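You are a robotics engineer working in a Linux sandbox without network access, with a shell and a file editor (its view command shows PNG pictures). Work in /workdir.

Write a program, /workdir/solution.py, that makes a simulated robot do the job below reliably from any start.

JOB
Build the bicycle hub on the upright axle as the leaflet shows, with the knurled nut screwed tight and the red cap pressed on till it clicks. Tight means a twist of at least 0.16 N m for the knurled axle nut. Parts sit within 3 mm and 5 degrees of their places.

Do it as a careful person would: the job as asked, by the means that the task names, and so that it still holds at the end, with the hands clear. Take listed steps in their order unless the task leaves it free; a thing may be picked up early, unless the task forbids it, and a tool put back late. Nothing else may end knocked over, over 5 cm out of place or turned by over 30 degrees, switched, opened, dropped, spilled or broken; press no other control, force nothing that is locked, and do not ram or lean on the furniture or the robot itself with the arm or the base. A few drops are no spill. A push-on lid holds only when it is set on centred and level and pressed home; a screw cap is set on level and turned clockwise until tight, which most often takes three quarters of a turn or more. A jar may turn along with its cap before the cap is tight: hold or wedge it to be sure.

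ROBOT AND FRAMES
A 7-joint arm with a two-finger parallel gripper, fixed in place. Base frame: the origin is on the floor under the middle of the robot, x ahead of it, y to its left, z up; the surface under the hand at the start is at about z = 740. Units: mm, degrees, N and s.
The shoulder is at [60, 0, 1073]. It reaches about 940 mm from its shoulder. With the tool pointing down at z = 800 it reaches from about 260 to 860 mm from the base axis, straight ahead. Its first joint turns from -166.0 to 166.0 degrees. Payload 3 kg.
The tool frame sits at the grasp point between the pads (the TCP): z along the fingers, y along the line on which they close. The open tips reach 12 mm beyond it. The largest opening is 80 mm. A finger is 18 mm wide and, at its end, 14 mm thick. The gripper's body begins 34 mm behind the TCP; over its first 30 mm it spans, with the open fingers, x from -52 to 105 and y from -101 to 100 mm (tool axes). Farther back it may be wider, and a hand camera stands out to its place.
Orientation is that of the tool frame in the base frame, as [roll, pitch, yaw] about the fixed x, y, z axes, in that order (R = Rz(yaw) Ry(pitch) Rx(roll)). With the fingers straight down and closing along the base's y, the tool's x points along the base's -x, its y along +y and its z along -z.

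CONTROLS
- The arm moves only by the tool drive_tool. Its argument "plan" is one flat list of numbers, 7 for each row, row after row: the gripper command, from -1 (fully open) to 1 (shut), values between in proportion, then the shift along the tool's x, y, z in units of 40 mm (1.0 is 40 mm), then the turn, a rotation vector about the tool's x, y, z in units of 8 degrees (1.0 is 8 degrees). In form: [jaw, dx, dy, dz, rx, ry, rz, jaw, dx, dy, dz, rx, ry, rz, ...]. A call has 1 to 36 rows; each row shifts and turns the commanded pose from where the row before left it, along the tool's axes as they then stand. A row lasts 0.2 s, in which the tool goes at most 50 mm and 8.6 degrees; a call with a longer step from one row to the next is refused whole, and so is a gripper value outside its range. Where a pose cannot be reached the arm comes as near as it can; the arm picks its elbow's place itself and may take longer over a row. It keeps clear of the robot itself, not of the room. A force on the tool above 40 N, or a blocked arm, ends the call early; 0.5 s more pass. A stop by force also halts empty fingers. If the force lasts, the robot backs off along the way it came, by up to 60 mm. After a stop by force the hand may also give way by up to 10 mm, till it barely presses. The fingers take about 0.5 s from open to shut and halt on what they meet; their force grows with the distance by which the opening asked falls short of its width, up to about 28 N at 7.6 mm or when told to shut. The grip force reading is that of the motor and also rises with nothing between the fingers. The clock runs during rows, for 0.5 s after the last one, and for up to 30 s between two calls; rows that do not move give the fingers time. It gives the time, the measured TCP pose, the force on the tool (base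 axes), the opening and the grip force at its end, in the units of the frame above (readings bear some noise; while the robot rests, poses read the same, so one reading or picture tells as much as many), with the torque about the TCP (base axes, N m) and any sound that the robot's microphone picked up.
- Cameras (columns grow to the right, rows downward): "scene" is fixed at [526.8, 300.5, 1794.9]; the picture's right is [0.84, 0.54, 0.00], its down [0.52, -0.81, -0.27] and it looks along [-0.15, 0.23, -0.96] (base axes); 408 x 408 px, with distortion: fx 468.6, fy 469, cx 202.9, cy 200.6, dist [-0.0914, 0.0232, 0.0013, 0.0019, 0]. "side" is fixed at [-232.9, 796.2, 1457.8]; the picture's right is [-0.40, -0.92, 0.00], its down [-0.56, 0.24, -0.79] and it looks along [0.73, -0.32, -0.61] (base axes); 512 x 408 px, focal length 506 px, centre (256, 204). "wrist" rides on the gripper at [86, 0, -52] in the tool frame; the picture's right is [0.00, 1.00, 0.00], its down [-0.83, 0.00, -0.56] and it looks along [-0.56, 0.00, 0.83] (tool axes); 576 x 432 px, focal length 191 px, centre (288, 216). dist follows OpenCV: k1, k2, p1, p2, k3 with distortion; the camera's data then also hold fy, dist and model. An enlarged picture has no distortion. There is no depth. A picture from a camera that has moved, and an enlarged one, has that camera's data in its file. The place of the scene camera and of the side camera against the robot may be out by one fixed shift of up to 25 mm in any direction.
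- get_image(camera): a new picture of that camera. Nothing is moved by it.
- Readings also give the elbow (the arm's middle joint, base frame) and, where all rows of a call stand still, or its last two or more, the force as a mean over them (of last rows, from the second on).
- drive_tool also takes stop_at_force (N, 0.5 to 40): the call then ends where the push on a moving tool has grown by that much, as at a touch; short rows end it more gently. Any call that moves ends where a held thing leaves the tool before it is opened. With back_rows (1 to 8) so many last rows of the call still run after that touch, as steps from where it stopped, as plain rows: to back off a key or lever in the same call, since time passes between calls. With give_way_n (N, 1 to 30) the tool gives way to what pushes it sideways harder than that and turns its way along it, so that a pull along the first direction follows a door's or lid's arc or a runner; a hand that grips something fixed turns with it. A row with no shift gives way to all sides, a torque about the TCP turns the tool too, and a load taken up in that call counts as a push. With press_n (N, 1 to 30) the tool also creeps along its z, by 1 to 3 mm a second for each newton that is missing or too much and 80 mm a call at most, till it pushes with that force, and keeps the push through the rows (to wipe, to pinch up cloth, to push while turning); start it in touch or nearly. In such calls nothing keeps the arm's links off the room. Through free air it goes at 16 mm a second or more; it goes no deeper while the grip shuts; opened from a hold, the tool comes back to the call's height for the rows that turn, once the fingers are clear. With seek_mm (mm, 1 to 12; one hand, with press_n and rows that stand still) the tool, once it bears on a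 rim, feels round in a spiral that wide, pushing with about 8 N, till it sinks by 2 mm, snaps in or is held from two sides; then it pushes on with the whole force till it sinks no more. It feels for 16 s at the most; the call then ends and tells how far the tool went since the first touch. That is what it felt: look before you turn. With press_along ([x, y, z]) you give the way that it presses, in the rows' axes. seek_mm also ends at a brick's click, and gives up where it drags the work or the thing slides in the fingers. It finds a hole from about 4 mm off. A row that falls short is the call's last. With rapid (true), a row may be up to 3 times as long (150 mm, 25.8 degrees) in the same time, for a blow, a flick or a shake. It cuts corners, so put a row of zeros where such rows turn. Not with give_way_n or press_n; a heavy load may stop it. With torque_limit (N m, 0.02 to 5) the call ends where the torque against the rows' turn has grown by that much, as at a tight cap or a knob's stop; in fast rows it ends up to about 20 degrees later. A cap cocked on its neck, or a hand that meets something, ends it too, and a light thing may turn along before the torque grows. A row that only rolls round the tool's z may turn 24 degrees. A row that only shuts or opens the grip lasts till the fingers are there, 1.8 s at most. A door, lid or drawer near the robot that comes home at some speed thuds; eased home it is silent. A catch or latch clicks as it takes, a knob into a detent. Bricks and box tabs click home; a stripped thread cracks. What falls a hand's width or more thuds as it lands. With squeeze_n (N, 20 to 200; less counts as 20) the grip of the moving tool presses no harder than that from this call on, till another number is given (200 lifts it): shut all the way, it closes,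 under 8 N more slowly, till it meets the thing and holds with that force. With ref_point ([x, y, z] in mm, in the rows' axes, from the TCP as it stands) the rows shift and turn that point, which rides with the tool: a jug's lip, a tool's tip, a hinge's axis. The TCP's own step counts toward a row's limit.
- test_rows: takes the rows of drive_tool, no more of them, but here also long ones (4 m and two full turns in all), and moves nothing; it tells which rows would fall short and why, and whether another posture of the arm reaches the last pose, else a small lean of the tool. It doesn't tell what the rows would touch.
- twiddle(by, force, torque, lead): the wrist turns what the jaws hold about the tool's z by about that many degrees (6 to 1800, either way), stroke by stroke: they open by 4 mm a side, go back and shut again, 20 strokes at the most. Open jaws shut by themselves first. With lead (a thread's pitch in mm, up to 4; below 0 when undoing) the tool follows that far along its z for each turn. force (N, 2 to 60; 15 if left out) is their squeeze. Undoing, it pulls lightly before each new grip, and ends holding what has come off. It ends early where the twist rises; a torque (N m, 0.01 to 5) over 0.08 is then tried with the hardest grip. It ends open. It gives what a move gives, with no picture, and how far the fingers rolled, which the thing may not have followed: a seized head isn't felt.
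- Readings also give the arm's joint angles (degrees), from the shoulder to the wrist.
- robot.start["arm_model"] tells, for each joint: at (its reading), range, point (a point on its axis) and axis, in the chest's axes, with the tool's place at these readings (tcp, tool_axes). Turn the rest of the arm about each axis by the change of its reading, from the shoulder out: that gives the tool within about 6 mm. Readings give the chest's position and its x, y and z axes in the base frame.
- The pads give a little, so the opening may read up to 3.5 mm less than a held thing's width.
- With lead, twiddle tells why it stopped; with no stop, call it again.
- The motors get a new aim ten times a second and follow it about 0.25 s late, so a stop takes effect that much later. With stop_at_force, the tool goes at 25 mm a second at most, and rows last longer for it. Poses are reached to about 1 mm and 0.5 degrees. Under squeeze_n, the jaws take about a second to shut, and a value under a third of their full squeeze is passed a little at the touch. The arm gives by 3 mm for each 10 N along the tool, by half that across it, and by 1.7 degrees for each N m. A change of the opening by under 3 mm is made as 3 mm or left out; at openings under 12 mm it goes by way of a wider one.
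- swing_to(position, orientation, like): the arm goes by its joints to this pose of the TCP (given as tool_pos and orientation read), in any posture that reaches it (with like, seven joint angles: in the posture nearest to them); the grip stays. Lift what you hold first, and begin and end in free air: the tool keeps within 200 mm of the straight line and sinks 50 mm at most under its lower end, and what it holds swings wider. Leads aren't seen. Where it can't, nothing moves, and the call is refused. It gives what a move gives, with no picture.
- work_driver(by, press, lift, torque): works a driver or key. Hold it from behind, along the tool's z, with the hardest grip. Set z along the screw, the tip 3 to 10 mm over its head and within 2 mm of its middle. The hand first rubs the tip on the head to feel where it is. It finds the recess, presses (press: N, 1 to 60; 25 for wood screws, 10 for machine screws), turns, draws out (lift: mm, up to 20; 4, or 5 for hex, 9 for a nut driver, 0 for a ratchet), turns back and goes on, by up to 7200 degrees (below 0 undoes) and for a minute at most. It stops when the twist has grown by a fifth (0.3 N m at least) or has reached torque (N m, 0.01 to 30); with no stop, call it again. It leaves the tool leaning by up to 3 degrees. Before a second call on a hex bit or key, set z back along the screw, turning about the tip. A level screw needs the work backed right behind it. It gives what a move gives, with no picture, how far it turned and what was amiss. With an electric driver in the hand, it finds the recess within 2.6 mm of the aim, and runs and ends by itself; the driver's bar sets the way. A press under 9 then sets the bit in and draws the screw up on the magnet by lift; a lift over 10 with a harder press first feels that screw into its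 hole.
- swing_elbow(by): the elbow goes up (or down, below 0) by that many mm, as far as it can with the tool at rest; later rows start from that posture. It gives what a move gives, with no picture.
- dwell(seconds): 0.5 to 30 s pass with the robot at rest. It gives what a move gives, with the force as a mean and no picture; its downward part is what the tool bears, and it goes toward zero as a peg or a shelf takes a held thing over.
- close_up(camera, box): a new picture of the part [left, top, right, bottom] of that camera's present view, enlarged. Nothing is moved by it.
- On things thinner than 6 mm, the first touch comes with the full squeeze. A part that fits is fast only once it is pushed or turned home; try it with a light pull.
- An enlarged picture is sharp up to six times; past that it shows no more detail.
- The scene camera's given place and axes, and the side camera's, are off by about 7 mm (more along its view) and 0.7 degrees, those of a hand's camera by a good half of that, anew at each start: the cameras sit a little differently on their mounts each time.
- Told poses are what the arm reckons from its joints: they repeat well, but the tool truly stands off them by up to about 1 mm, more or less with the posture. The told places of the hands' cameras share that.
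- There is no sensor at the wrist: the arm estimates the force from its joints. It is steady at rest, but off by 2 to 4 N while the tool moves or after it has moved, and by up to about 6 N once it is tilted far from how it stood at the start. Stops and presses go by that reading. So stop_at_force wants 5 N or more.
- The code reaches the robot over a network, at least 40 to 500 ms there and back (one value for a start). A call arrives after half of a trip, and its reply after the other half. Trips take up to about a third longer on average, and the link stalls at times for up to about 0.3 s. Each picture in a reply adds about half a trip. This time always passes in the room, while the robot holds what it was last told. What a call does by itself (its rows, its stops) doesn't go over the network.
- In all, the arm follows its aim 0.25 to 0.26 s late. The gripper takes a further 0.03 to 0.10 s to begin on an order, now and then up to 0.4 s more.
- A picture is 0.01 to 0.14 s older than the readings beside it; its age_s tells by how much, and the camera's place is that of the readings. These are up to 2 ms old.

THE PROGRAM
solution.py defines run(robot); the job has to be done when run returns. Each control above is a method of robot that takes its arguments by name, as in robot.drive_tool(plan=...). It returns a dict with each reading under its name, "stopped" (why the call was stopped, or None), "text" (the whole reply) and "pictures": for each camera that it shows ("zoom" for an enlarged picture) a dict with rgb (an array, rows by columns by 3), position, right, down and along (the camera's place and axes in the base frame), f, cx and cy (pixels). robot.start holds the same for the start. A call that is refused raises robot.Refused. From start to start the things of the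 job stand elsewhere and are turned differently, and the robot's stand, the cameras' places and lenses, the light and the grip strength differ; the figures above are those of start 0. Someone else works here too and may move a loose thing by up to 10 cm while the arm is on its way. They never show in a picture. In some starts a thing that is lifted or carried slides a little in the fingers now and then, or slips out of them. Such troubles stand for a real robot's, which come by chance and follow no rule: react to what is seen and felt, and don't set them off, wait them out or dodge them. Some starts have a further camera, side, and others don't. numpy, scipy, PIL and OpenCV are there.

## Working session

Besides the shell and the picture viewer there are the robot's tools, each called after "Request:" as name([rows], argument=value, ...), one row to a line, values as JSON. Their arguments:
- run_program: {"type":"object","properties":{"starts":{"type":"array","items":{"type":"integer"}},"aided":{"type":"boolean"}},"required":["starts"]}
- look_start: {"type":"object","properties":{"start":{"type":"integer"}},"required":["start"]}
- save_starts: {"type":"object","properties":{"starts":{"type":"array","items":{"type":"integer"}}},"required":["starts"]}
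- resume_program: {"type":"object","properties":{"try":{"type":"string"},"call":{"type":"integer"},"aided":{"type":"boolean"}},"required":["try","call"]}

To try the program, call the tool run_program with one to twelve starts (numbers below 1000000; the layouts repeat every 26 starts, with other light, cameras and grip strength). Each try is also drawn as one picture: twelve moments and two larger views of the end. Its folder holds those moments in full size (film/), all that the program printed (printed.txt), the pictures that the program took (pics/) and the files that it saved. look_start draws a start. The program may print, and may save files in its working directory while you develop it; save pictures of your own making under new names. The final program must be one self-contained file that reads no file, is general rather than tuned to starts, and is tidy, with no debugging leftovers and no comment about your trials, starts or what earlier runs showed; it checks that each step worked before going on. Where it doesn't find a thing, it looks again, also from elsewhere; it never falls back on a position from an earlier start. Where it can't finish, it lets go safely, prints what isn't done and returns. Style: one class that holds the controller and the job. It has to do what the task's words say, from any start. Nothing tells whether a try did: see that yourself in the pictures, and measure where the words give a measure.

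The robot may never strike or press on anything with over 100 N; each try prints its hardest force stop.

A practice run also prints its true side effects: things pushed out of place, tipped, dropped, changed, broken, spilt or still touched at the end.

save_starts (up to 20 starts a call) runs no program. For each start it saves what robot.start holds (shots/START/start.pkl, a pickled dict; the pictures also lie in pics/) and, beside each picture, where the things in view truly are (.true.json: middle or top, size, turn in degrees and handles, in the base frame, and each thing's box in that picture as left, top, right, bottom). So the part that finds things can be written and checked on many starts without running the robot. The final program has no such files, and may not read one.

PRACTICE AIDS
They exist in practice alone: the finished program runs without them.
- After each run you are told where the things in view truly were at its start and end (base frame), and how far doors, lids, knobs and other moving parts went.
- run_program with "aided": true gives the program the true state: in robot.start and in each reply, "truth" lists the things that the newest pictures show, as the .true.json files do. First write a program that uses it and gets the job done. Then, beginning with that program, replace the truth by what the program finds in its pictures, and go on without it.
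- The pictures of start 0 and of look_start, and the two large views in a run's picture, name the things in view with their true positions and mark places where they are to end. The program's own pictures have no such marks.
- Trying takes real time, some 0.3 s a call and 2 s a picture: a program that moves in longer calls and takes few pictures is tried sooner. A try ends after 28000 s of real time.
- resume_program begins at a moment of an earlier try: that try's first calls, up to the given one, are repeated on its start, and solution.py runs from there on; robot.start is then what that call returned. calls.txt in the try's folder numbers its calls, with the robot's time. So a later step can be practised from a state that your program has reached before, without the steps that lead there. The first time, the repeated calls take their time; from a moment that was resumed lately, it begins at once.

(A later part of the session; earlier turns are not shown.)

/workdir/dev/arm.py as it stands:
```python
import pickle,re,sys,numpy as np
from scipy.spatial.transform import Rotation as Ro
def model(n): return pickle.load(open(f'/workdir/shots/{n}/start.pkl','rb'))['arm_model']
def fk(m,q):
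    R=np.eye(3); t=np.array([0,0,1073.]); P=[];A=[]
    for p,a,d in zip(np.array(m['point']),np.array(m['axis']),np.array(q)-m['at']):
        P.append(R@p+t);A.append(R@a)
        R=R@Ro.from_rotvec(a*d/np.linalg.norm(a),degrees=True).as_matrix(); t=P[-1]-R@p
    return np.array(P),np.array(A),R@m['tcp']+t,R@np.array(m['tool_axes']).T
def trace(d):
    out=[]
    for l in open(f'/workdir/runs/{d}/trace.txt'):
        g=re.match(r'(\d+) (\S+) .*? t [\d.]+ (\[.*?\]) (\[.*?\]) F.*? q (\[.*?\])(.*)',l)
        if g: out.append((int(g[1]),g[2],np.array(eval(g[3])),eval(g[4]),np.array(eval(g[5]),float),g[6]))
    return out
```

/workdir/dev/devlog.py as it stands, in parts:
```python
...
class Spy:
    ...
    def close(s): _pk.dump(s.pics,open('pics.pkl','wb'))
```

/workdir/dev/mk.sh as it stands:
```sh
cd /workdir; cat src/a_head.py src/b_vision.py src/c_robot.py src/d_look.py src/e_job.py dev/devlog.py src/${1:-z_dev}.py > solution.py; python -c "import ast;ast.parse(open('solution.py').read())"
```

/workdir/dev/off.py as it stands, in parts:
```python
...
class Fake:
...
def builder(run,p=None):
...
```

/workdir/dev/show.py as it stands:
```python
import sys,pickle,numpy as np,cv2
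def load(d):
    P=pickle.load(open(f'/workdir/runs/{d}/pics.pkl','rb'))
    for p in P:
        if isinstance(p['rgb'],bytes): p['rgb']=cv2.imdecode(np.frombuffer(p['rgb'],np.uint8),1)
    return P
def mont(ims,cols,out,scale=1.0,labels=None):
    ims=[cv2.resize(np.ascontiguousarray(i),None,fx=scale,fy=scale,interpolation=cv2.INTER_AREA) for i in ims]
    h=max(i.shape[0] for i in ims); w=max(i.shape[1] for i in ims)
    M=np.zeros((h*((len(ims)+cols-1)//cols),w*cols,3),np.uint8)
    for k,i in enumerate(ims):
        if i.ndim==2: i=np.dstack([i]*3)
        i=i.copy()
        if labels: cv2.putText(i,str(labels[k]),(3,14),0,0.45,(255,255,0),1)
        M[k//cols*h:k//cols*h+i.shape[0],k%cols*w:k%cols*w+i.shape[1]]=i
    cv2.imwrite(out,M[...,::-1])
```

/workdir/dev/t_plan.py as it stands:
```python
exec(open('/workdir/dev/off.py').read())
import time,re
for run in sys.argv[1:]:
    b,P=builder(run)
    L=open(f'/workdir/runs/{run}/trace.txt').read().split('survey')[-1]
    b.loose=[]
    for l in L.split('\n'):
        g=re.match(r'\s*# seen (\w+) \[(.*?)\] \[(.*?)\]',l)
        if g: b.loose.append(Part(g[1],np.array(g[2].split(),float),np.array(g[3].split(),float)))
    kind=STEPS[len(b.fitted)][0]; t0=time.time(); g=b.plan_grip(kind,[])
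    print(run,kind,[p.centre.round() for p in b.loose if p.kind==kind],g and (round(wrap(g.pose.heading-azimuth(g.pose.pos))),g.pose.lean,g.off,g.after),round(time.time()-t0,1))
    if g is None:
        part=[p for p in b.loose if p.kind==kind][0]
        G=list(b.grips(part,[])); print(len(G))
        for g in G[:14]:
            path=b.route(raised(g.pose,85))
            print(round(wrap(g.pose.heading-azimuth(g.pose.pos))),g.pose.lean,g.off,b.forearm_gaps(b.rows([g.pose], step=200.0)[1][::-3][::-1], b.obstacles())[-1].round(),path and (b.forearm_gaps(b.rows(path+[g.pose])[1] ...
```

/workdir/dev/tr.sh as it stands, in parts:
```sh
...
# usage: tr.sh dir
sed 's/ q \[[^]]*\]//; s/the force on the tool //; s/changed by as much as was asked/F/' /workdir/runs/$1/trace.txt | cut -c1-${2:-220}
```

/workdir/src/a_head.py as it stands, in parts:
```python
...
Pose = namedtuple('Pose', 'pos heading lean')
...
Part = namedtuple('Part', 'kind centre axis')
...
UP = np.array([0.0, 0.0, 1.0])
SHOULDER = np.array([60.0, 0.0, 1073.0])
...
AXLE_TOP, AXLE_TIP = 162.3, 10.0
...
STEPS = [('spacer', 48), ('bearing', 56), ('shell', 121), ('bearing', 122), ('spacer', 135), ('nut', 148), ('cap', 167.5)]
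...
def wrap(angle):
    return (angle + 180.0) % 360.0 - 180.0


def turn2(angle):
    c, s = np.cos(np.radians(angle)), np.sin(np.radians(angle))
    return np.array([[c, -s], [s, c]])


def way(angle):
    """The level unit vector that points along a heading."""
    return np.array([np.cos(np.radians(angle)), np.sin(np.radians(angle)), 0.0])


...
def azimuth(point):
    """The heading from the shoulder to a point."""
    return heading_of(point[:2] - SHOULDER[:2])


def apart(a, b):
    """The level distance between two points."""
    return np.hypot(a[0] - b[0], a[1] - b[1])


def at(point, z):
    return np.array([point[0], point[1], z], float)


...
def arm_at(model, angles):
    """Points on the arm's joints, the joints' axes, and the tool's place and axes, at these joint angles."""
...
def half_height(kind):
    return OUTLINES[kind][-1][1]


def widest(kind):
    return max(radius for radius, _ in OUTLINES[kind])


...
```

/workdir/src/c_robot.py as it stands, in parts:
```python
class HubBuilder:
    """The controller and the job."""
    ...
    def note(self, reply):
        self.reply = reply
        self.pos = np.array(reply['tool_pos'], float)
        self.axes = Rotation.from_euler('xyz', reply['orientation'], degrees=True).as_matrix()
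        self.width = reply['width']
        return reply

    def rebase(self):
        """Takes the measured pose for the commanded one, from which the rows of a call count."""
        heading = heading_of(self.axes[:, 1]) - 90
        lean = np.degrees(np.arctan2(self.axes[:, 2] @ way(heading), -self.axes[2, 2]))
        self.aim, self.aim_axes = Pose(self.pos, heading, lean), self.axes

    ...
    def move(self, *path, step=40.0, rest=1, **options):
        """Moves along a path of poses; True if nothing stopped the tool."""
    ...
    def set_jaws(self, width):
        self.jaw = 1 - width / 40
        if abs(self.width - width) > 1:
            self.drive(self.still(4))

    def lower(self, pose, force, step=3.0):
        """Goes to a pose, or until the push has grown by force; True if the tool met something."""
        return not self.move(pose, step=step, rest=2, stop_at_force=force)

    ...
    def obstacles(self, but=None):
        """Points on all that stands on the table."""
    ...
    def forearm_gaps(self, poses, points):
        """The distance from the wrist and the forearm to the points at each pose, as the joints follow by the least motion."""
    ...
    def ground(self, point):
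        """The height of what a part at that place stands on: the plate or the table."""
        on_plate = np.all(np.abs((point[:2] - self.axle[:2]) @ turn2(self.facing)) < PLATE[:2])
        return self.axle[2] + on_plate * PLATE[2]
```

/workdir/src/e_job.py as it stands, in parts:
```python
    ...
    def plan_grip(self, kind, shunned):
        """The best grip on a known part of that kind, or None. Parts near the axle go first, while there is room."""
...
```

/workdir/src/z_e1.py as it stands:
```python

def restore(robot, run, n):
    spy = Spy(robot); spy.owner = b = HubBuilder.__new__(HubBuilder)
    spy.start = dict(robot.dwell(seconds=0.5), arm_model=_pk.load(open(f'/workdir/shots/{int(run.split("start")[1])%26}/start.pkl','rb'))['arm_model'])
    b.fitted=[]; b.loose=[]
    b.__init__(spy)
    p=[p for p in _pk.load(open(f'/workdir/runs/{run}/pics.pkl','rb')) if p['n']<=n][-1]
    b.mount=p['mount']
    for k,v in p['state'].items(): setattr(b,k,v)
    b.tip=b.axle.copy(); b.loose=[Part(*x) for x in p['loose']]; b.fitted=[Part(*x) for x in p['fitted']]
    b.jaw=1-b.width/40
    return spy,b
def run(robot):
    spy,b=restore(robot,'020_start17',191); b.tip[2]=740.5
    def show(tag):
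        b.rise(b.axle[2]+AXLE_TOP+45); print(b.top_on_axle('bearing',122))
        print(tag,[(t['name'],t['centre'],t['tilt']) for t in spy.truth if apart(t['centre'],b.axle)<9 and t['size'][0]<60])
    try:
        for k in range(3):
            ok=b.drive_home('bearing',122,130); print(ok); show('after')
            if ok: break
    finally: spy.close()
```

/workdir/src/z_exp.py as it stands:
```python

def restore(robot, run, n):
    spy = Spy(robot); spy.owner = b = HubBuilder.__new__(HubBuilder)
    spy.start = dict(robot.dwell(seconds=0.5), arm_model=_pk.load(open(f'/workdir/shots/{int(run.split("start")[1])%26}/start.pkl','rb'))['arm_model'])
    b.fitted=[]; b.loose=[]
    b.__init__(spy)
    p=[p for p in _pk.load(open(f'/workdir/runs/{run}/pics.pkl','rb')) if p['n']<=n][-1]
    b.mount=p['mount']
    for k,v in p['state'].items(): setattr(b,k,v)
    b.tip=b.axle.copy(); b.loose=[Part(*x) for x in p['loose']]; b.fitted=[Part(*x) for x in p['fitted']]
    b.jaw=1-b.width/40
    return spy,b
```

Request:
run_program(starts=[21,22,23,24,25,27,28,29,31,32,33,34])

```text
start 21: the program ran to its end; ended at 754 s after 316 calls; force stops 1, the hardest at 40 N; side effects: none; picture: runs/025_start21/film.png
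truly, at the start (base frame, mm): axle spacer middle [677.0, 211.0, 746.0], turned 23.0 degrees; sealed bearing middle [662.0, 399.0, 744.0], turned 152.0 degrees; hub shell middle [437.0, 268.0, 776.0], turned 56.0 degrees; sealed bearing middle [704.0, 118.0, 744.0], turned -117.0 degrees; axle spacer middle [653.0, 301.0, 746.0], turned 70.0 degrees; knurled axle nut middle [577.0, 91.0, 746.0], turned 92.0 degrees; axle end cap middle [635.0, 144.0, 747.0], turned -15.0 degrees
truly, at the end (base frame, mm): axle spacer middle [570.0, 230.0, 868.0], turned -17.0 degrees; sealed bearing middle [570.0, 230.0, 858.0], turned 144.0 degrees; hub shell middle [570.0, 230.0, 825.0], turned 45.0 degrees; sealed bearing middle [570.0, 230.0, 792.0], turned -110.0 degrees; axle spacer middle [570.0, 230.0, 781.0], turned 68.0 degrees; knurled axle nut middle [570.0, 230.0, 882.0], turned 106.0 degrees; axle end cap middle [570.0, 230.0, 900.0], turned -5.0 degrees; leaflet middle [866.0, 194.0, 873.0], turned -93.0 degrees
The hub is built.

start 22: the program ran to its end; ended at 794 s after 347 calls; force stops 0; side effects: none; picture: runs/025_start22/film.png
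truly, at the start (base frame, mm): axle spacer middle [538.0, 260.0, 746.0], turned 11.0 degrees; sealed bearing middle [625.0, 220.0, 744.0], turned -14.0 degrees; hub shell middle [531.0, 124.0, 776.0], turned -88.0 degrees; sealed bearing middle [590.0, -101.0, 744.0], turned 107.0 degrees; axle spacer middle [641.0, -204.0, 746.0], turned -156.0 degrees; knurled axle nut middle [687.0, 129.0, 746.0], turned 70.0 degrees; axle end cap middle [477.0, -76.0, 747.0], turned 6.0 degrees
truly, at the end (base frame, mm): axle spacer middle [620.0, 30.0, 868.0], turned 49.0 degrees; sealed bearing middle [620.0, 30.0, 858.0], turned -31.0 degrees; hub shell middle [620.0, 30.0, 825.0], turned -101.0 degrees; sealed bearing middle [620.0, 30.0, 792.0], turned 121.0 degrees; axle spacer middle [620.0, 30.0, 781.0], turned -149.0 degrees; knurled axle nut middle [620.0, 30.0, 882.0], turned 61.0 degrees; axle end cap middle [620.0, 30.0, 900.0], turned 19.0 degrees; leaflet middle [908.0, -26.0, 873.0], turned -99.0 degrees
The hub is built.

start 23: the program ran to its end; ended at 685 s after 353 calls; force stops 0; side effects: none; picture: runs/025_start23/film.png
truly, at the start (base frame, mm): axle spacer middle [675.0, 392.0, 746.0], turned -87.0 degrees; sealed bearing middle [391.0, 679.0, 744.0], turned -114.0 degrees; hub shell middle [415.0, 547.0, 776.0], turned -111.0 degrees; sealed bearing middle [504.0, 580.0, 744.0], turned -102.0 degrees; axle spacer middle [683.0, 328.0, 746.0], turned 5.0 degrees; knurled axle nut middle [806.0, 424.0, 746.0], turned 47.0 degrees; axle end cap middle [609.0, 320.0, 747.0], turned -12.0 degrees
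truly, at the end (base frame, mm): axle spacer middle [558.0, 459.0, 868.0], turned -110.0 degrees; sealed bearing middle [559.0, 460.0, 858.0], turned -136.0 degrees; hub shell middle [558.0, 460.0, 825.0], turned -127.0 degrees; sealed bearing middle [558.0, 460.0, 792.0], turned -102.0 degrees; axle spacer middle [558.0, 459.0, 781.0], turned 9.0 degrees; knurled axle nut middle [559.0, 460.0, 882.0], turned 15.0 degrees; axle end cap middle [559.0, 460.0, 900.0], turned 1.0 degrees
The hub is built.

start 24: the program ran to its end; ended at 703 s after 328 calls; force stops 0; side effects: none; picture: runs/025_start24/film.png
truly, at the start (base frame, mm): axle spacer middle [298.0, 684.0, 746.0], turned -115.0 degrees; sealed bearing middle [264.0, 582.0, 744.0], turned 102.0 degrees; hub shell middle [307.0, 512.0, 776.0], turned 77.0 degrees; sealed bearing middle [507.0, 355.0, 744.0], turned -12.0 degrees; axle spacer middle [756.0, 462.0, 746.0], turned -175.0 degrees; knurled axle nut middle [427.0, 359.0, 746.0], turned -127.0 degrees; axle end cap middle [317.0, 609.0, 747.0], turned -50.0 degrees
truly, at the end (base frame, mm): axle spacer middle [417.0, 530.0, 781.0], turned -133.0 degrees; sealed bearing middle [417.0, 530.0, 792.0], turned 86.0 degrees; hub shell middle [417.0, 531.0, 825.0], turned 68.0 degrees; sealed bearing middle [417.0, 531.0, 858.0], turned -2.0 degrees; axle spacer middle [417.0, 530.0, 868.0], turned -159.0 degrees; knurled axle nut middle [417.0, 530.0, 882.0], turned -125.0 degrees; axle end cap middle [417.0, 530.0, 900.0], turned -63.0 degrees; leaflet middle [575.0, 717.0, 873.0], turned -26.0 degrees
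The hub is built.

start 25: the program ran to its end; ended at 715 s after 321 calls; force stops 0; side effects: none; picture: runs/025_start25/film.png
truly, at the start (base frame, mm): axle spacer middle [749.0, 207.0, 746.0], turned 177.0 degrees; sealed bearing middle [627.0, 134.0, 744.0], turned -146.0 degrees; hub shell middle [723.0, -6.0, 776.0], turned -159.0 degrees; sealed bearing middle [643.0, -88.0, 744.0], turned 117.0 degrees; axle spacer middle [697.0, -104.0, 746.0], turned 179.0 degrees; knurled axle nut middle [611.0, -160.0, 746.0], turned -105.0 degrees; axle end cap middle [555.0, 131.0, 747.0], turned 76.0 degrees
truly, at the end (base frame, mm): axle spacer middle [620.0, 30.0, 868.0], turned 163.0 degrees; sealed bearing middle [620.0, 30.0, 792.0], turned -155.0 degrees; hub shell middle [620.0, 30.0, 825.0], turned -160.0 degrees; sealed bearing middle [620.0, 30.0, 858.0], turned 128.0 degrees; axle spacer middle [620.0, 30.0, 781.0], turned -167.0 degrees; knurled axle nut middle [620.0, 30.0, 882.0], turned -87.0 degrees; axle end cap middle [620.0, 30.0, 900.0], turned 64.0 degrees
The hub is built.

start 27: the program ran to its end; ended at 755 s after 334 calls; force stops 0; side effects: none; picture: runs/025_start27/film.png
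truly, at the start (base frame, mm): axle spacer middle [473.0, 161.0, 746.0], turned -6.0 degrees; sealed bearing middle [676.0, 76.0, 744.0], turned -44.0 degrees; hub shell middle [597.0, 375.0, 776.0], turned -23.0 degrees; sealed bearing middle [383.0, -118.0, 744.0], turned -2.0 degrees; axle spacer middle [627.0, -35.0, 746.0], turned -148.0 degrees; knurled axle nut middle [552.0, 188.0, 746.0], turned 153.0 degrees; axle end cap middle [538.0, -24.0, 747.0], turned -144.0 degrees
truly, at the end (base frame, mm): axle spacer middle [570.0, 79.0, 781.0], turned -18.0 degrees; sealed bearing middle [570.0, 80.0, 858.0], turned -14.0 degrees; hub shell middle [570.0, 80.0, 825.0], turned -50.0 degrees; sealed bearing middle [570.0, 80.0, 792.0], turned 23.0 degrees; axle spacer middle [570.0, 80.0, 868.0], turned -135.0 degrees; knurled axle nut middle [570.0, 80.0, 882.0], turned 149.0 degrees; axle end cap middle [570.0, 80.0, 900.0], turned -135.0 degrees
The hub is built.

start 28: the program ran to its end; ended at 756 s after 376 calls; force stops 0; side effects: none; picture: runs/025_start28/film.png
truly, at the start (base frame, mm): axle spacer middle [445.0, 677.0, 746.0], turned -35.0 degrees; sealed bearing middle [476.0, 432.0, 744.0], turned 68.0 degrees; hub shell middle [356.0, 709.0, 776.0], turned -72.0 degrees; sealed bearing middle [509.0, 370.0, 744.0], turned -1.0 degrees; axle spacer middle [577.0, 569.0, 746.0], turned 15.0 degrees; knurled axle nut middle [558.0, 392.0, 746.0], turned -139.0 degrees; axle end cap middle [596.0, 487.0, 747.0], turned 71.0 degrees
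truly, at the end (base frame, mm): axle spacer middle [488.0, 531.0, 781.0], turned -44.0 degrees; sealed bearing middle [488.0, 530.0, 792.0], turned 79.0 degrees; hub shell middle [488.0, 531.0, 825.0], turned -93.0 degrees; sealed bearing middle [488.0, 531.0, 858.0], turned 19.0 degrees; axle spacer middle [488.0, 530.0, 868.0], turned 37.0 degrees; knurled axle nut middle [488.0, 530.0, 882.0], turned -126.0 degrees; axle end cap middle [488.0, 530.0, 900.0], turned 79.0 degrees; leaflet middle [678.0, 738.0, 873.0], turned -51.0 degrees
The hub is built.

start 29: the program ran to its end; ended at 608 s after 300 calls; force stops 1, the hardest at 40 N; side effects: none; picture: runs/025_start29/film.png
truly, at the start (base frame, mm): axle spacer middle [638.0, 381.0, 746.0], turned -177.0 degrees; sealed bearing middle [395.0, 593.0, 744.0], turned 162.0 degrees; hub shell middle [600.0, 511.0, 776.0], turned 143.0 degrees; sealed bearing middle [451.0, 341.0, 744.0], turned -15.0 degrees; axle spacer middle [768.0, 357.0, 746.0], turned -41.0 degrees; knurled axle nut middle [409.0, 479.0, 746.0], turned 97.0 degrees; axle end cap middle [509.0, 607.0, 747.0], turned 71.0 degrees
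truly, at the end (base frame, mm): axle spacer middle [524.0, 495.0, 781.0], turned -171.0 degrees; sealed bearing middle [523.0, 495.0, 792.0], turned 142.0 degrees; hub shell middle [523.0, 495.0, 825.0], turned 145.0 degrees; sealed bearing middle [523.0, 495.0, 858.0], turned -11.0 degrees; axle spacer middle [523.0, 495.0, 868.0], turned -20.0 degrees; knurled axle nut middle [523.0, 495.0, 882.0], turned 93.0 degrees; axle end cap middle [523.0, 495.0, 900.0], turned 64.0 degrees; leaflet middle [701.0, 661.0, 873.0], turned -44.0 degrees
The hub is built.

start 31: the program ran to its end; ended at 742 s after 398 calls; force stops 0; side effects: none; picture: runs/025_start31/film.png
truly, at the start (base frame, mm): axle spacer middle [669.0, 100.0, 746.0], turned 14.0 degrees; sealed bearing middle [620.0, 177.0, 744.0], turned 177.0 degrees; hub shell middle [454.0, 15.0, 776.0], turned 61.0 degrees; sealed bearing middle [631.0, -229.0, 744.0], turned 46.0 degrees; axle spacer middle [702.0, -129.0, 746.0], turned -55.0 degrees; knurled axle nut middle [670.0, 50.0, 746.0], turned 29.0 degrees; axle end cap middle [558.0, -63.0, 747.0], turned -10.0 degrees
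truly, at the end (base frame, mm): axle spacer middle [620.0, -70.0, 781.0], turned 1.0 degrees; sealed bearing middle [620.0, -70.0, 858.0], turned 153.0 degrees; hub shell middle [620.0, -70.0, 825.0], turned 53.0 degrees; sealed bearing middle [620.0, -70.0, 792.0], turned 41.0 degrees; axle spacer middle [620.0, -70.0, 869.0], turned -12.0 degrees; knurled axle nut middle [620.0, -70.0, 882.0], turned 19.0 degrees; axle end cap middle [620.0, -70.0, 900.0], turned 28.0 degrees; leaflet middle [839.0, -195.0, 873.0], turned -93.0 degrees
The hub is built.

start 32: the program ran to its end; ended at 675 s after 336 calls; force stops 0; side effects: none; picture: runs/025_start32/film.png
truly, at the start (base frame, mm): axle spacer middle [495.0, -536.0, 746.0], turned -51.0 degrees; sealed bearing middle [678.0, -264.0, 744.0], turned -121.0 degrees; hub shell middle [630.0, -384.0, 776.0], turned 153.0 degrees; sealed bearing middle [552.0, -503.0, 744.0], turned 161.0 degrees; axle spacer middle [441.0, -558.0, 746.0], turned -24.0 degrees; knurled axle nut middle [324.0, -669.0, 746.0], turned 4.0 degrees; axle end cap middle [304.0, -349.0, 747.0], turned -169.0 degrees
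truly, at the end (base frame, mm): axle spacer middle [460.0, -417.0, 781.0], turned -44.0 degrees; sealed bearing middle [460.0, -418.0, 858.0], turned -144.0 degrees; hub shell middle [460.0, -417.0, 825.0], turned 140.0 degrees; sealed bearing middle [460.0, -417.0, 792.0], turned 162.0 degrees; axle spacer middle [460.0, -417.0, 868.0], turned -46.0 degrees; knurled axle nut middle [460.0, -417.0, 882.0], turned 20.0 degrees; axle end cap middle [460.0, -417.0, 900.0], turned -160.0 degrees
The hub is built.

start 33: the program ran to its end; ended at 435 s after 228 calls; force stops 0; side effects: none; picture: runs/025_start33/film.png
truly, at the start (base frame, mm): axle spacer middle [878.0, 56.0, 746.0], turned -119.0 degrees; sealed bearing middle [796.0, 189.0, 744.0], turned 71.0 degrees; hub shell middle [642.0, 250.0, 776.0], turned 129.0 degrees; sealed bearing middle [645.0, 9.0, 744.0], turned -153.0 degrees; axle spacer middle [761.0, -43.0, 746.0], turned 84.0 degrees; knurled axle nut middle [914.0, -106.0, 746.0], turned -163.0 degrees; axle end cap middle [778.0, -89.0, 747.0], turned 167.0 degrees
truly, at the end (base frame, mm): axle spacer middle [878.0, 56.0, 746.0], turned -119.0 degrees; sealed bearing middle [770.0, 80.0, 792.0], turned 68.0 degrees; hub shell middle [770.0, 80.0, 825.0], turned 112.0 degrees; sealed bearing middle [770.0, 80.0, 858.0], turned -112.0 degrees; axle spacer middle [770.0, 80.0, 781.0], turned 104.0 degrees; knurled axle nut middle [914.0, -106.0, 746.0], turned -163.0 degrees; axle end cap middle [778.0, -89.0, 747.0], turned 167.0 degrees
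Stopped: no spacer was found within reach. Not fitted: spacer, nut, cap.

start 34: the program ran to its end; ended at 671 s after 319 calls; force stops 0; side effects: none; picture: runs/025_start34/film.png
truly, at the start (base frame, mm): axle spacer middle [603.0, 531.0, 746.0], turned 144.0 degrees; sealed bearing middle [692.0, 531.0, 744.0], turned -86.0 degrees; hub shell middle [613.0, 280.0, 776.0], turned 121.0 degrees; sealed bearing middle [692.0, 134.0, 744.0], turned 59.0 degrees; axle spacer middle [652.0, 387.0, 746.0], turned -108.0 degrees; knurled axle nut middle [476.0, 397.0, 746.0], turned -102.0 degrees; axle end cap middle [491.0, 208.0, 747.0], turned 64.0 degrees
truly, at the end (base frame, mm): axle spacer middle [570.0, 430.0, 868.0], turned 139.0 degrees; sealed bearing middle [570.0, 430.0, 792.0], turned -122.0 degrees; hub shell middle [570.0, 430.0, 825.0], turned 129.0 degrees; sealed bearing middle [570.0, 430.0, 858.0], turned 88.0 degrees; axle spacer middle [570.0, 430.0, 781.0], turned -101.0 degrees; knurled axle nut middle [570.0, 430.0, 882.0], turned -106.0 degrees; axle end cap middle [570.0, 430.0, 900.0], turned 79.0 degrees; leaflet middle [828.0, 426.0, 873.0], turned -89.0 degrees
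The hub is built.
```

```bash
cd /workdir && python dev/s2.py 025; grep -h "above 40\|40 N\|force stop" runs/025_start21/trace.txt runs/025_start29/trace.txt | sed 's/ q \[[^]]*\]//' | cut -c1-220; awk '/# STEP spacer/{c++} c==2' runs/025_start33/trace.txt | grep -v close_up | cut -c1-170 | tail -22
```

```text
21 /SPA g(676,211;0,-4,-4) g t /BEA g t /SHE g r+0.6 t /BEA g STOP201 r+0.1 t /SPA g r+0.2 t /NUT g r+0.7 t /CAP g r-0.2s t
22 /SPA g(650,80;-7,-36,-36) g t /BEA g t /SHE g r+0.4 t /BEA g r+0.1 t /SPA g SLIP204 t- t- t- gL(609,356;-80,22,-48) g r+0.5 t /NUT g r+0.3 t /CAP g r-0.3s t
23 /SPA g g t /BEA g t /SHE g r+0.2 t /BEA g r-0.1 t /SPA g(712,462;38,4,4) g r+0.1 t /NUT g(806,425;0,25,25) g r-0.1 t /CAP g r-0.2s t
24 /SPA g g(756,463;8,18,18) g t(0.91) /BEA g t /SHE g r+0.5 t /BEA g r+0.2 t /SPA g r+0.2 t /NUT g r+0.5 t /CAP g seek r-0.1s t
25 /SPA g(586,-19;-90,-36,-36) g t /BEA g t /SHE g g r+0.1 t /BEA g r-0.1 t /SPA gL(647,78;177,25,25) g(588,-19;-90,-52,-52) g r+0.0 t /NUT g seek r-0.1 t /CAP g r-0.3s t
27 /SPA g t(0.71) /BEA g(675,76;15,-4,-4) g t /SHE g r+0.5 t /BEA g r+0.2 t /SPA gL(535,130;35,-44,-44) g r+0.6 t /NUT g r+0.1 t /CAP g r-0.1s t
28 /SPA g(577,569;0,-4,-4) g t /BEA g t /SHE g SLIP154 t- t- t- g r+0.2 t /BEA g SLIP214 t- t- t- g r+0.0 t /SPA g r-0.2 t /NUT g r+0.2 t /CAP g r-0.3s t
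29 /SPA g(534,439;45,4,4) g t /BEA g t /SHE g r+0.2 t /BEA g STOP185 r-0.1 t /SPA g r+0.2 t /NUT g r+0.3 t /CAP g r-0.1s t
31 /SPA g(702,-129;7,-4,-4) g t /BEA g SLIP97 t- t- t- g t /SHE g r+0.4 t /BEA g r+0.5 t /SPA g r+0.3 t /NUT g r+0.3 t /CAP g(558,-63;8,18,18) g(558,-63;8,18,18) g(558,-63;8,18,18) g r-0.0s t
32 /SPA g t /BEA g t /SHE g r+0.0 t /BEA g r+0.1 t /SPA g g(485,-512;15,-4,-4) g r-0.1 t /NUT g r+0.4 t /CAP g r-0.4s t
33 /SPA g t /BEA g t /SHE g r+0.5 t /BEA g SLIP163 t- t- t- g r-0.1 t /SPA
34 /SPA g t /BEA g(693,530;120,-22,-22) g t /SHE g r+0.3 t /BEA g r+0.5 t /SPA g r+0.7 t /NUT g r-0.1 t /CAP g r-0.2s t
201 rise<push_down<drive_home 5  t 382.7 [568.9, 230.4, 874.1] [-180, 0, -156] F [-1, -1, 0] w 17.5 stopped in row 2: the force on the tool passed its limit at 40 N (the readings are from after the stop) 
185 rise<push_down<drive_home 5  t 285.9 [523.0, 495.6, 874.0] [180, 0, -133] F [-1, 0, 0] w 17.6 stopped in row 2: the force on the tool passed its limit at 40 N (the readings are from after the stop) 
    # STEP spacer
214 go<survey 8  t 420.2 [660.7, 79.1, 1110.4] [-180, 0, 180] F [2, 0, 0] w 79.8 q [15, 9, -8, 102, 1, 70, 7]  
    # seen cap [779.5 -90.3 747.7] [0. 0. 1.] 0.12
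    # seen spacer [878.1  55.9 746.7] [0. 0. 1.] 0.13
    # seen nut [ 914.6 -106.1  746.2] [0. 0. 1.] 0.14
221 go<survey<fetch 4  t 427.3 [659.9, 80.0, 1110.3] [-180, 0, 180] F [2, 0, 0] w 79.8 q [15, 9, -8, 102, 1, 70, 7]  
    # seen cap [779.2 -90.4 747.7] [0. 0. 1.] 0.08
    # seen spacer [877.8  55.8 746.7] [0. 0. 1.] 0.14
    # seen nut [ 914.3 -106.2  746.2] [0. 0. 1.] 0.18
228 go<withdraw 5  t 434.9 [670.0, 79.6, 1039.9] [180, 0, -180] F [0, 0, -1] w 79.8 q [14, 13, -7, 106, 2, 61, 6]  
```

```bash
cd /workdir && python dev/t_plan.py 025_start33; f() { grep -v "close_up\|truth" runs/$1/trace.txt | sed 's/ q \[[^]]*\]//; s/the force on the tool //; s/changed by as much as was asked/F/; s/<push_down<[a-z_]*//'; }; f 025_start21 | grep -B4 -A2 "^201 " | cut -c1-130;  f 025_start29 | grep -B3 "^185 " | cut -c1-130; f 025_start31 | awk '/# STEP cap/{c++} c==1' | head -42 | cut -c1-150
```

```text
025_start33 spacer [array([878.,  56., 747.])] None 0.6
20
157 -8 (0.0, 0.0) -12.0 (np.float64(-12.0), {'text': 'ok'}, 29)
165 -8 (0.0, 0.0) -12.0 (np.float64(-13.0), {'text': 'ok'}, 30)
172 -8 (0.0, 0.0) -12.0 (np.float64(-12.0), {'text': 'ok'}, 31)
8 8 (0.0, 0.0) 16.0 (np.float64(-11.0), {'text': 'ok'}, 7)
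-180 -8 (0.0, 0.0) -12.0 (np.float64(-12.0), {'text': 'ok'}, 32)
-172 -8 (0.0, 0.0) -11.0 (np.float64(-12.0), {'text': 'ok'}, 33)
165 -8 (5, 3.25) -8.0 (np.float64(-8.0), {'text': 'ok'}, 30)
157 -8 (5, 3.25) -8.0 (np.float64(-8.0), {'text': 'ok'}, 29)
172 -8 (5, 3.25) -8.0 (np.float64(-8.0), {'text': 'ok'}, 31)
8 8 (-5, 3.25) 19.0 (np.float64(-7.0), {'text': 'ok'}, 7)
150 -8 (5, 3.25) -7.0 (np.float64(-7.0), {'text': 'ok'}, 27)
7 12 (5, 3.25) 15.0 (np.float64(-13.0), {'text': 'ok'}, 7)
-180 -8 (5, 3.25) -7.0 (np.float64(-8.0), {'text': 'ok'}, 32)
142 -8 (5, 3.25) -6.0 (np.float64(-6.0), {'text': 'ok'}, 26)
197 lower 6 [17.1] t 376.2 [569.1, 230.4, 878.6] [-180, 0, -156] F [-8, -3, 22] w 17.5  
198 lower 6 [17.700000000000003] t 378.3 [569.2, 230.4, 874.0] [-180, 0, -156] F [-9, -6, 25] w 17.5  
199 lower 4 [14.200000000000003] t 380.0 [569.2, 230.4, 873.9] [-180, 0, -156] F [-11, -7, 32] w 17.5  
200 lower 3 [8.0] t 381.4 [569.2, 230.4, 873.8] [-180, 0, -156] F [-12, -7, 34] w 17.5  
201 rise 5  t 382.7 [568.9, 230.4, 874.1] [-180, 0, -156] F [-1, -1, 0] w 17.5 stopped in row 2: passed its limit at 40 N (the rea
    # rest bearing 122.09999999999991 122 
202 rise<look_at_stack<top_on_axle 4  t 384.3 [569.2, 230.7, 947.2] [-180, 0, -156] F [-1, -1, 1] w 17.5  
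182 lower 4 [18.299999999999997] t 282.5 [524.0, 495.9, 874.0] [180, 1, -133] F [-4, -4, 26] w 17.6  
183 lower 4 [12.899999999999999] t 283.9 [524.1, 495.9, 873.8] [180, 1, -133] F [-6, -6, 31] w 17.6  
184 lower 3 [7.699999999999999] t 285.0 [524.0, 495.8, 873.8] [180, 1, -133] F [-4, -5, 32] w 17.6  
185 rise 5  t 285.9 [523.0, 495.6, 874.0] [180, 0, -133] F [-1, 0, 0] w 17.6 stopped in row 2: passed its limit at 40 N (the readi
    # STEP cap
306 go<survey 8  t 631.0 [509.6, -69.8, 1110.5] [-180, 0, 180] F [0, 0, -2] w 79.7  
    # seen cap [558.2 -63.1 747.5] [0. 0. 1.] 0.21
313 can_follow<can_descend<plan_grip test_rows every row is in reach
    # grip cap [558. -63. 747.] [0. 0. 1.] 8 18 18
314 set_jaws<fetch 4  t 634.5 [509.6, -69.8, 1110.3] [-180, 0, 180] F [0, 0, -2] w 37.1  
315 go<fetch 13  t 637.7 [558.2, -62.5, 840.2] [180, 18, -180] F [-1, 0, -1] w 37.1  
316 snap<inspect<fetch get_image 
    # seen cap [559.7 -62.8 747.5] [0. 0. 1.] 0.2
    # seen cap [558.9 -62.7 747.5] [0. 0. 1.] 0.04
318 can_follow<corrected<fetch test_rows every row is in reach
319 take<fetch 2  t 639.5 [558.7, -63.1, 833.9] [180, 18, -180] F [1, 1, -2] w 37.1  
320 lower<take<fetch 16 [8] t 642.3 [559.3, -62.5, 790.9] [-180, 18, -180] F [-2, 1, 0] w 37.1 stopped in row 11: F 
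321 rise<take<fetch 3  t 643.5 [558.8, -62.5, 839.4] [180, 18, -180] F [0, 0, -2] w 37.1  
322 go<survey<fetch 13  t 646.7 [511.0, -70.9, 1110.8] [180, 0, -180] F [1, -1, -1] w 37.1  
323 set_jaws<survey<fetch 4  t 648.3 [511.2, -70.8, 1110.3] [-180, 0, -180] F [1, -1, -2] w 79.6  
    # seen cap [558.2 -63.1 747.5] [0. 0. 1.] 0.18
330 can_follow<can_descend<plan_grip test_rows every row is in reach
    # grip cap [558. -63. 747.] [0. 0. 1.] 8 18 18
331 set_jaws<fetch 4  t 652.1 [511.3, -70.7, 1110.3] [180, 0, -180] F [0, -1, -2] w 37.1  
332 go<fetch 13  t 655.3 [557.3, -63.6, 838.9] [-180, 18, -180] F [0, 0, -1] w 37.1  
333 snap<inspect<fetch get_image 
    # seen cap [559.7 -62.8 747.5] [0. 0. 1.] 0.2
    # seen cap [558.8 -62.8 747.5] [0. 0. 1.] 0.04
335 can_follow<corrected<fetch test_rows every row is in reach
336 take<fetch 2  t 656.8 [558.1, -62.9, 834.4] [-180, 18, -180] F [0, 0, -2] w 37.1  
337 lower<take<fetch 16 [8] t 659.6 [558.5, -63.3, 790.4] [180, 18, -180] F [-2, -1, -2] w 37.1 stopped in row 11: F 
338 rise<take<fetch 3  t 660.8 [558.1, -62.9, 839.9] [180, 18, -180] F [0, 0, -3] w 37.1  
339 go<survey<fetch 13  t 664.0 [509.8, -69.9, 1110.0] [180, 0, -180] F [0, 1, -1] w 37.1  
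340 set_jaws<survey<fetch 4  t 665.6 [509.9, -69.9, 1110.0] [180, 0, -180] F [0, 1, -1] w 79.7  
    # seen cap [558.4 -63.1 747.5] [0. 0. 1.] 0.15
347 can_follow<can_descend<plan_grip test_rows every row is in reach
    # grip cap [558. -63. 747.] [0. 0. 1.] 8 18 18
348 set_jaws<fetch 4  t 669.7 [509.9, -69.9, 1110.0] [180, 0, -180] F [0, 1, -1] w 36.7  
349 go<fetch 13  t 672.9 [558.4, -63.4, 839.9] [-180, 18, -180] F [-2, -1, -1] w 36.7  
350 snap<inspect<fetch get_image 
    # seen cap [559.7 -62.7 747.5] [0. 0. 1.] 0.23
    # seen cap [558.9 -62.6 747.5] [0. 0. 1.] 0.05
352 can_follow<corrected<fetch test_rows every row is in reach
353 take<fetch 2  t 674.5 [558.9, -62.8, 834.6] [-180, 18, -180] F [0, -1, 0] w 36.7  
354 lower<take<fetch 16 [8] t 678.3 [559.0, -62.5, 766.9] [-180, 18, -180] F [0, 0, -2] w 36.7  
355 lower<take<fetch 9 [8] t 680.7 [558.2, -63.0, 755.5] [-180, 18, -180] F [-1, 1, -2] w 36.7  
```

View /workdir/shots/7/pics/000_scene.png

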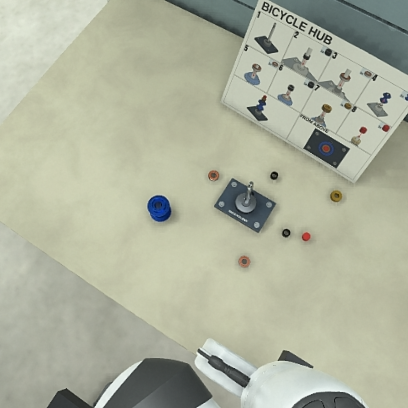

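```bash
cd /workdir && grep -n "STEP spacer" -A9 runs/025_start33/trace.txt | head -4 | cut -c1-120; grep -h "leant" runs/*/trace.txt | head -2 | cut -c1-330; cat > /tmp/job.py <<'E'
def run(robot):
    spy,b=restore(robot,'025_start33',41)
    top=b.axle+AXLE_TOP*UP; az=azimuth(top); lean=15
    try:
        b.set_jaws(20)
        first=True
        for dx,dy in [(0,d) for d in (-130,-110,-90,-70,-50,-30,-10,10,30,45)]+[(-25,-30),(25,-30),(25,0),(-25,0),(-50,0),(25,-80),(50,-80),(50,-30)]:
            w=top+dx*way(az)+dy*way(az+90); a=azimuth(w); s,c=np.sin(np.radians(lean)),np.cos(np.radians(lean))
            def P(h): return Pose(w+h*UP+(207*s+88*c)*way(a)-(207*c-88*s)*UP,a+170,-lean)
            if first: b.move(b.aim._replace(heading=a+90),Pose(P(150).pos-60*way(a),a+170,-lean)); first=False
            b.move(P(72)); 
            hit=b.lower(P(36),6,step=2.0)
            J,A,t,T=arm_at(spy.start['arm_model'],np.array(b.reply['joint angles']))
            J=J+(b.pos-t); d=top-J[4]
            print(dx,dy,hit,'tip in wrist frame (bend axis, back, down)',round(d@A[5]),round(-d@A[4]),round(d@np.cross(A[4],A[5])),'z',round(-d[2],1),'model gap',b.forearm_gaps([b.aim],top[None]).round(1),'leant' in b.reply['text'],b.reply['contact_force'])
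            b.move(P(72))
    finally: spy.close()
E
cat src/z_exp.py /tmp/job.py > src/z_e1.py; sh dev/mk.sh z_e1
```

```text
33:    # STEP spacer
34-30 go<survey 9  t 64.9 [660.3, 79.1, 1110.5] [180, 0, -180] F [2, 1, 0] w 0.0 q [17, 9, -10, 102, 2, 70, 6]  
35-31 set_jaws<survey 4  t 67.0 [660.4, 79.1, 1110.4] [180, 0, -180] F [2, 1, 0] w 80.1 q [17, 9, -10, 102, 2, 70, 6]  
36-32 survey close_up 
57 lower<take<fetch 9 [8] t 109.1 [855.1, 215.0, 754.2] [-180, 15, -165] F [1, -2, 2] w 45.1 q [9, 73, 11, 54, -15, 39, 6]  ['the forearm leant on something, up to 5 N']
58 set_jaws<take<fetch 4  t 111.0 [854.4, 215.7, 754.5] [180, 15, -165] F [0, -3, 4] w 26.6 q [9, 73, 11, 54, -15, 39, 6]  ['the forearm leant on something, up to 8 N']
```

```bash
cd /workdir && sed -i "s/restore(robot,'025_start33',41)/restore(robot,'025_start33',37)/" src/z_e1.py && sh dev/mk.sh z_e1
```

```text
(no output)
```

Request:
resume_program(try="025_start33", call=37)

```text
start 33: the program ran to its end; ended at 175 s after 58 calls; force stops 0; side effects: none; picture: runs/026_start33/film.png
truly, at the start (base frame, mm): axle spacer middle [878.0, 56.0, 746.0], turned -119.0 degrees; sealed bearing middle [796.0, 189.0, 744.0], turned 71.0 degrees; hub shell middle [642.0, 250.0, 776.0], turned 129.0 degrees; sealed bearing middle [645.0, 9.0, 744.0], turned -153.0 degrees; axle spacer middle [761.0, -43.0, 746.0], turned 84.0 degrees; knurled axle nut middle [914.0, -106.0, 746.0], turned -163.0 degrees; axle end cap middle [778.0, -89.0, 747.0], turned 167.0 degrees
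truly, at the end (base frame, mm): axle spacer middle [878.0, 56.0, 746.0], turned -119.0 degrees; sealed bearing middle [796.0, 189.0, 744.0], turned 71.0 degrees; hub shell middle [642.0, 250.0, 776.0], turned 129.0 degrees; sealed bearing middle [645.0, 9.0, 744.0], turned -153.0 degrees; axle spacer middle [761.0, -43.0, 746.0], turned 84.0 degrees; knurled axle nut middle [914.0, -106.0, 746.0], turned -163.0 degrees; axle end cap middle [778.0, -89.0, 747.0], turned 167.0 degrees; leaflet middle [1077.0, 74.0, 873.0], turned -93.0 degrees
0 -130 True tip in wrist frame (bend axis, back, down) 127 -17 -71 z 80.2 model gap [32.8] False [-1.1, 1.9, 0.1]
0 -110 True tip in wrist frame (bend axis, back, down) 120 -18 -64 z 73.1 model gap [24.1] False [-0.3, 0.8, -0.5]
0 -90 True tip in wrist frame (bend axis, back, down) 105 -17 -58 z 65.6 model gap [11.4] False [1.8, 0.7, 0.7]
0 -70 True tip in wrist frame (bend axis, back, down) 86 -19 -53 z 61.4 model gap [3.4] False [-1.0, 0.2, 0.3]
0 -50 True tip in wrist frame (bend axis, back, down) 58 -24 -52 z 59.6 model gap [5.5] False [0.5, -0.1, -0.1]
0 -30 True tip in wrist frame (bend axis, back, down) 32 -24 -55 z 61.1 model gap [6.2] False [2.0, -0.3, 1.1]
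0 -10 True tip in wrist frame (bend axis, back, down) 20 -25 -55 z 61.2 model gap [9.5] False [-0.3, 0.6, 0.3]
0 10 True tip in wrist frame (bend axis, back, down) 1 -26 -55 z 60.6 model gap [6.8] False [1.4, -0.3, 0.9]
0 30 True tip in wrist frame (bend axis, back, down) -20 -25 -57 z 61.3 model gap [11.8] False [1.0, 0.6, 0.3]
0 45 True tip in wrist frame (bend axis, back, down) -37 -24 -61 z 64.0 model gap [21.7] False [0.4, 1.1, 0.9]
-25 -30 True tip in wrist frame (bend axis, back, down) 26 -43 -23 z 44.1 model gap [-3.5] True [0.2, 1.0, 1.3]
25 -30 True tip in wrist frame (bend axis, back, down) 27 -24 -61 z 66.3 model gap [12.1] False [1.9, 0.9, 1.4]
25 0 True tip in wrist frame (bend axis, back, down) 24 -24 -59 z 64.5 model gap [11.5] False [2.0, 0.5, 0.6]
-25 0 True tip in wrist frame (bend axis, back, down) -4 -44 -22 z 43.1 model gap [-4.2] True [1.1, 1.8, 0.7]
-50 0 True tip in wrist frame (bend axis, back, down) -4 -61 3 z 38.1 model gap [-4.1] True [1.0, 1.9, 0.1]
25 -80 True tip in wrist frame (bend axis, back, down) 48 -24 -63 z 69.9 model gap [14.] False [-0.7, 1.8, -0.8]
50 -80 True tip in wrist frame (bend axis, back, down) 50 -24 -62 z 69.0 model gap [13.6] False [-0.7, 1.1, 2.2]
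50 -30 True tip in wrist frame (bend axis, back, down) 49 -26 -61 z 68.8 model gap [13.1] False [0.6, 1.8, 0.5]
```

```bash
cd /workdir && python - <<'E'
import json,glob
T={}
for f in glob.glob('shots/7/pics/*.true.json'):
    d=json.load(open(f))
    for t in (d if isinstance(d,list) else d.get('things',d)): T[t['name']]=t
for t in T.values(): print({k:v for k,v in t.items() if k in('name','centre','top','size','yaw')})
exec(open('/workdir/dev/off.py').read())
for r in ('025_start33','025_start34','025_start32'):
    p=load(r)[-1]; print(p['state'])
E
```

```text
{'name': 'axle spacer', 'centre': [761.0, -43.0, 746.0], 'size': [18.0, 18.0, 13.0], 'yaw': 84.0}
{'name': 'sealed bearing', 'centre': [645.0, 9.0, 744.0], 'size': [27.0, 27.0, 8.0], 'yaw': -153.0}
{'name': 'hub shell', 'centre': [642.0, 250.0, 776.0], 'size': [52.0, 52.0, 72.0], 'yaw': 129.0}
{'name': 'knurled axle nut', 'centre': [914.0, -106.0, 746.0], 'size': [27.0, 27.0, 12.0], 'yaw': -163.0}
{'name': 'axle end cap', 'centre': [778.0, -90.0, 747.0], 'size': [19.0, 19.0, 15.0], 'yaw': 167.0}
{'axle': array([769.930357  ,  79.76140308, 740.21016954]), 'facing': np.float64(0.11372954876211727), 'leaflet': (array([985.92993147,  80.1901531 , 740.21016954]), np.float64(-3.8862704512378827)), 'colour': array([204., 190., 157.])}
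{'axle': array([570.62419467, 429.42799404, 740.05431085]), 'facing': np.float64(0.01756882287316616), 'leaflet': (array([738.62541331, 425.4795087 , 740.05431085]), np.float64(0.01756882287316616)), 'colour': array([195., 177., 147.])}
{'axle': array([ 459.94530828, -416.11020885,  740.64411068]), 'facing': np.float64(-44.97244295402036), 'leaflet': (array([ 626.28354451, -548.38437069,  740.64411068]), np.float64(-42.97244295402036)), 'colour': array([200., 194., 174.])}
```

```bash
cd /workdir && cat > dev/mkcache.py <<'E'
exec(open('/workdir/dev/off.py').read())
import glob,os,json
C={}
K={'axle spacer':'spacer','sealed bearing':'bearing','hub shell':'shell','knurled axle nut':'nut','axle end cap':'cap'}
for d in sorted(glob.glob('/workdir/runs/0*/pics.pkl'))[::-1]:
    run=d.split('/')[-2]; n=int(run.split('start')[1])%26
    if n in C or run[:3] in('021','022','023','024','026'): continue
    try: P=[p for p in load(run) if 'survey' in p['who']]
    except Exception as e: continue
    if not P or not P[0]['state'].get('leaflet'): continue
    b,_=builder(run,P[0]); T={}
    for f in glob.glob(f'/workdir/shots/{n}/pics/*.true.json'):
        d=json.load(open(f))
        for t in (d if isinstance(d,list) else d.get('things',d)):
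            if t['name'] in K: T[tuple(t['centre'])]=K[t['name']]
    C[n]=dict(state=P[0]['state'],reply=b.reply,mount=b.mount,parts=[(k,at(c,b.axle[2]+half_height(k)),UP) for c,k in T.items()])
pickle.dump(C,open('/workdir/dev/layouts.pkl','wb')); print(sorted(C))
E
python dev/mkcache.py; cat > dev/feas.py <<'E'
exec(open('/workdir/dev/off.py').read())
import time
from multiprocessing import Pool
C=pickle.load(open('/workdir/dev/layouts.pkl','rb'))
def make(n,step,parts):
    c=C[n]; b=HubBuilder.__new__(HubBuilder); b.robot=Fake(n); b.robot.b=b; b.jaw=-1; b.mount=c['mount']; b.load=None; b.heard=''
    for k,v in c['state'].items(): setattr(b,k,v)
    b.tip=b.axle; b.note(c['reply']); b.rebase(); b.loose=parts
    b.fitted=[Part(k,b.axle+(h-half_height(k))*UP,UP) for k,h in STEPS[:step]]
    return b
def test(job):
    n,i,shift,axis=job; parts=[Part(*p) for p in C[n]['parts']]; p=parts[i]
    step=max(k for k,s in enumerate(STEPS) if s[0]==p.kind)
    b=make(n,step,[]); c=p.centre+shift
    c[2]=b.ground(c)+(half_height(p.kind) if abs(axis[2])>.5 else widest(p.kind)); p=Part(p.kind,c,axis)
    later=[k for k,_ in STEPS[step+1:]]
    b.loose=[p]+[q for q in parts if q.kind in later and q.kind!=p.kind]
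    rel=(c-b.axle)[:2]@turn2(b.facing)
    if np.any(shift):
        if np.hypot(*(b.obstacles(but=p)[b.obstacles(but=p)[:,2]<775]-c)[:,:2].T).min()<widest(p.kind)+8 or apart(c,SHOULDER)>885 or b.ground(c)>b.axle[2] or (c-b.leaflet[0])@way(b.leaflet[1])>-25 and abs((c-b.leaflet[0])@way(b.leaflet[1]+90))<230: return None
    t=time.time(); g=b.plan_grip(p.kind,[])
    return (n,p.kind,rel.round(),round(apart(c,SHOULDER)),round((b.leaflet[0]-c)@way(b.leaflet[1])),g and (round(wrap(g.pose.heading-azimuth(g.pose.pos))),g.pose.lean,g.off,g.after),round(time.time()-t,1))
if __name__=='__main__':
    rng=np.random.default_rng(1); mode=sys.argv[1]; jobs=[]
    for n in sorted(C):
        for i in range(len(C[n]['parts'])):
            if mode=='orig': jobs.append((n,i,np.zeros(3),UP))
            else:
                for k in range(int(sys.argv[2])): jobs.append((n,i,rng.uniform(40,100)*way(rng.uniform(0,360)),UP if mode=='moved' else way(rng.uniform(0,360)) if C[n]['parts'][i][0] not in('bearing','nut') else UP))
    R=[r for r in Pool(2).map(test,jobs,4) if r]
    for r in R:
        if r[5] is None: print(r[:5],r[6])
    print(len(R),'cases, none:',sum(r[5] is None for r in R),'moves',sum(r[5] is not None and r[5][3] is not None for r in R),'max t',max(r[6] for r in R))
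E
export OMP_NUM_THREADS=1 OPENBLAS_NUM_THREADS=1; time python dev/feas.py orig; time python dev/feas.py moved 3
```

```text
[0, 1, 2, 3, 4, 5, 6, 7, 8, 9, 10, 11, 12, 13, 14, 15, 16, 17, 18, 19, 20, 21, 22, 23, 24, 25]
(7, 'spacer', array([108., -24.]), 820, 106) 0.7
182 cases, none: 1 moves 19 max t 1.7
(2, 'spacer', array([143., -54.]), 821, 37) 2.3
(7, 'spacer', array([130.,  14.]), 845, 87) 0.5
421 cases, none: 2 moves 48 max t 2.4
real	0m15.033s
user	0m28.677s
sys	0m0.197s

real	0m29.856s
user	0m58.295s
sys	0m0.284s
```

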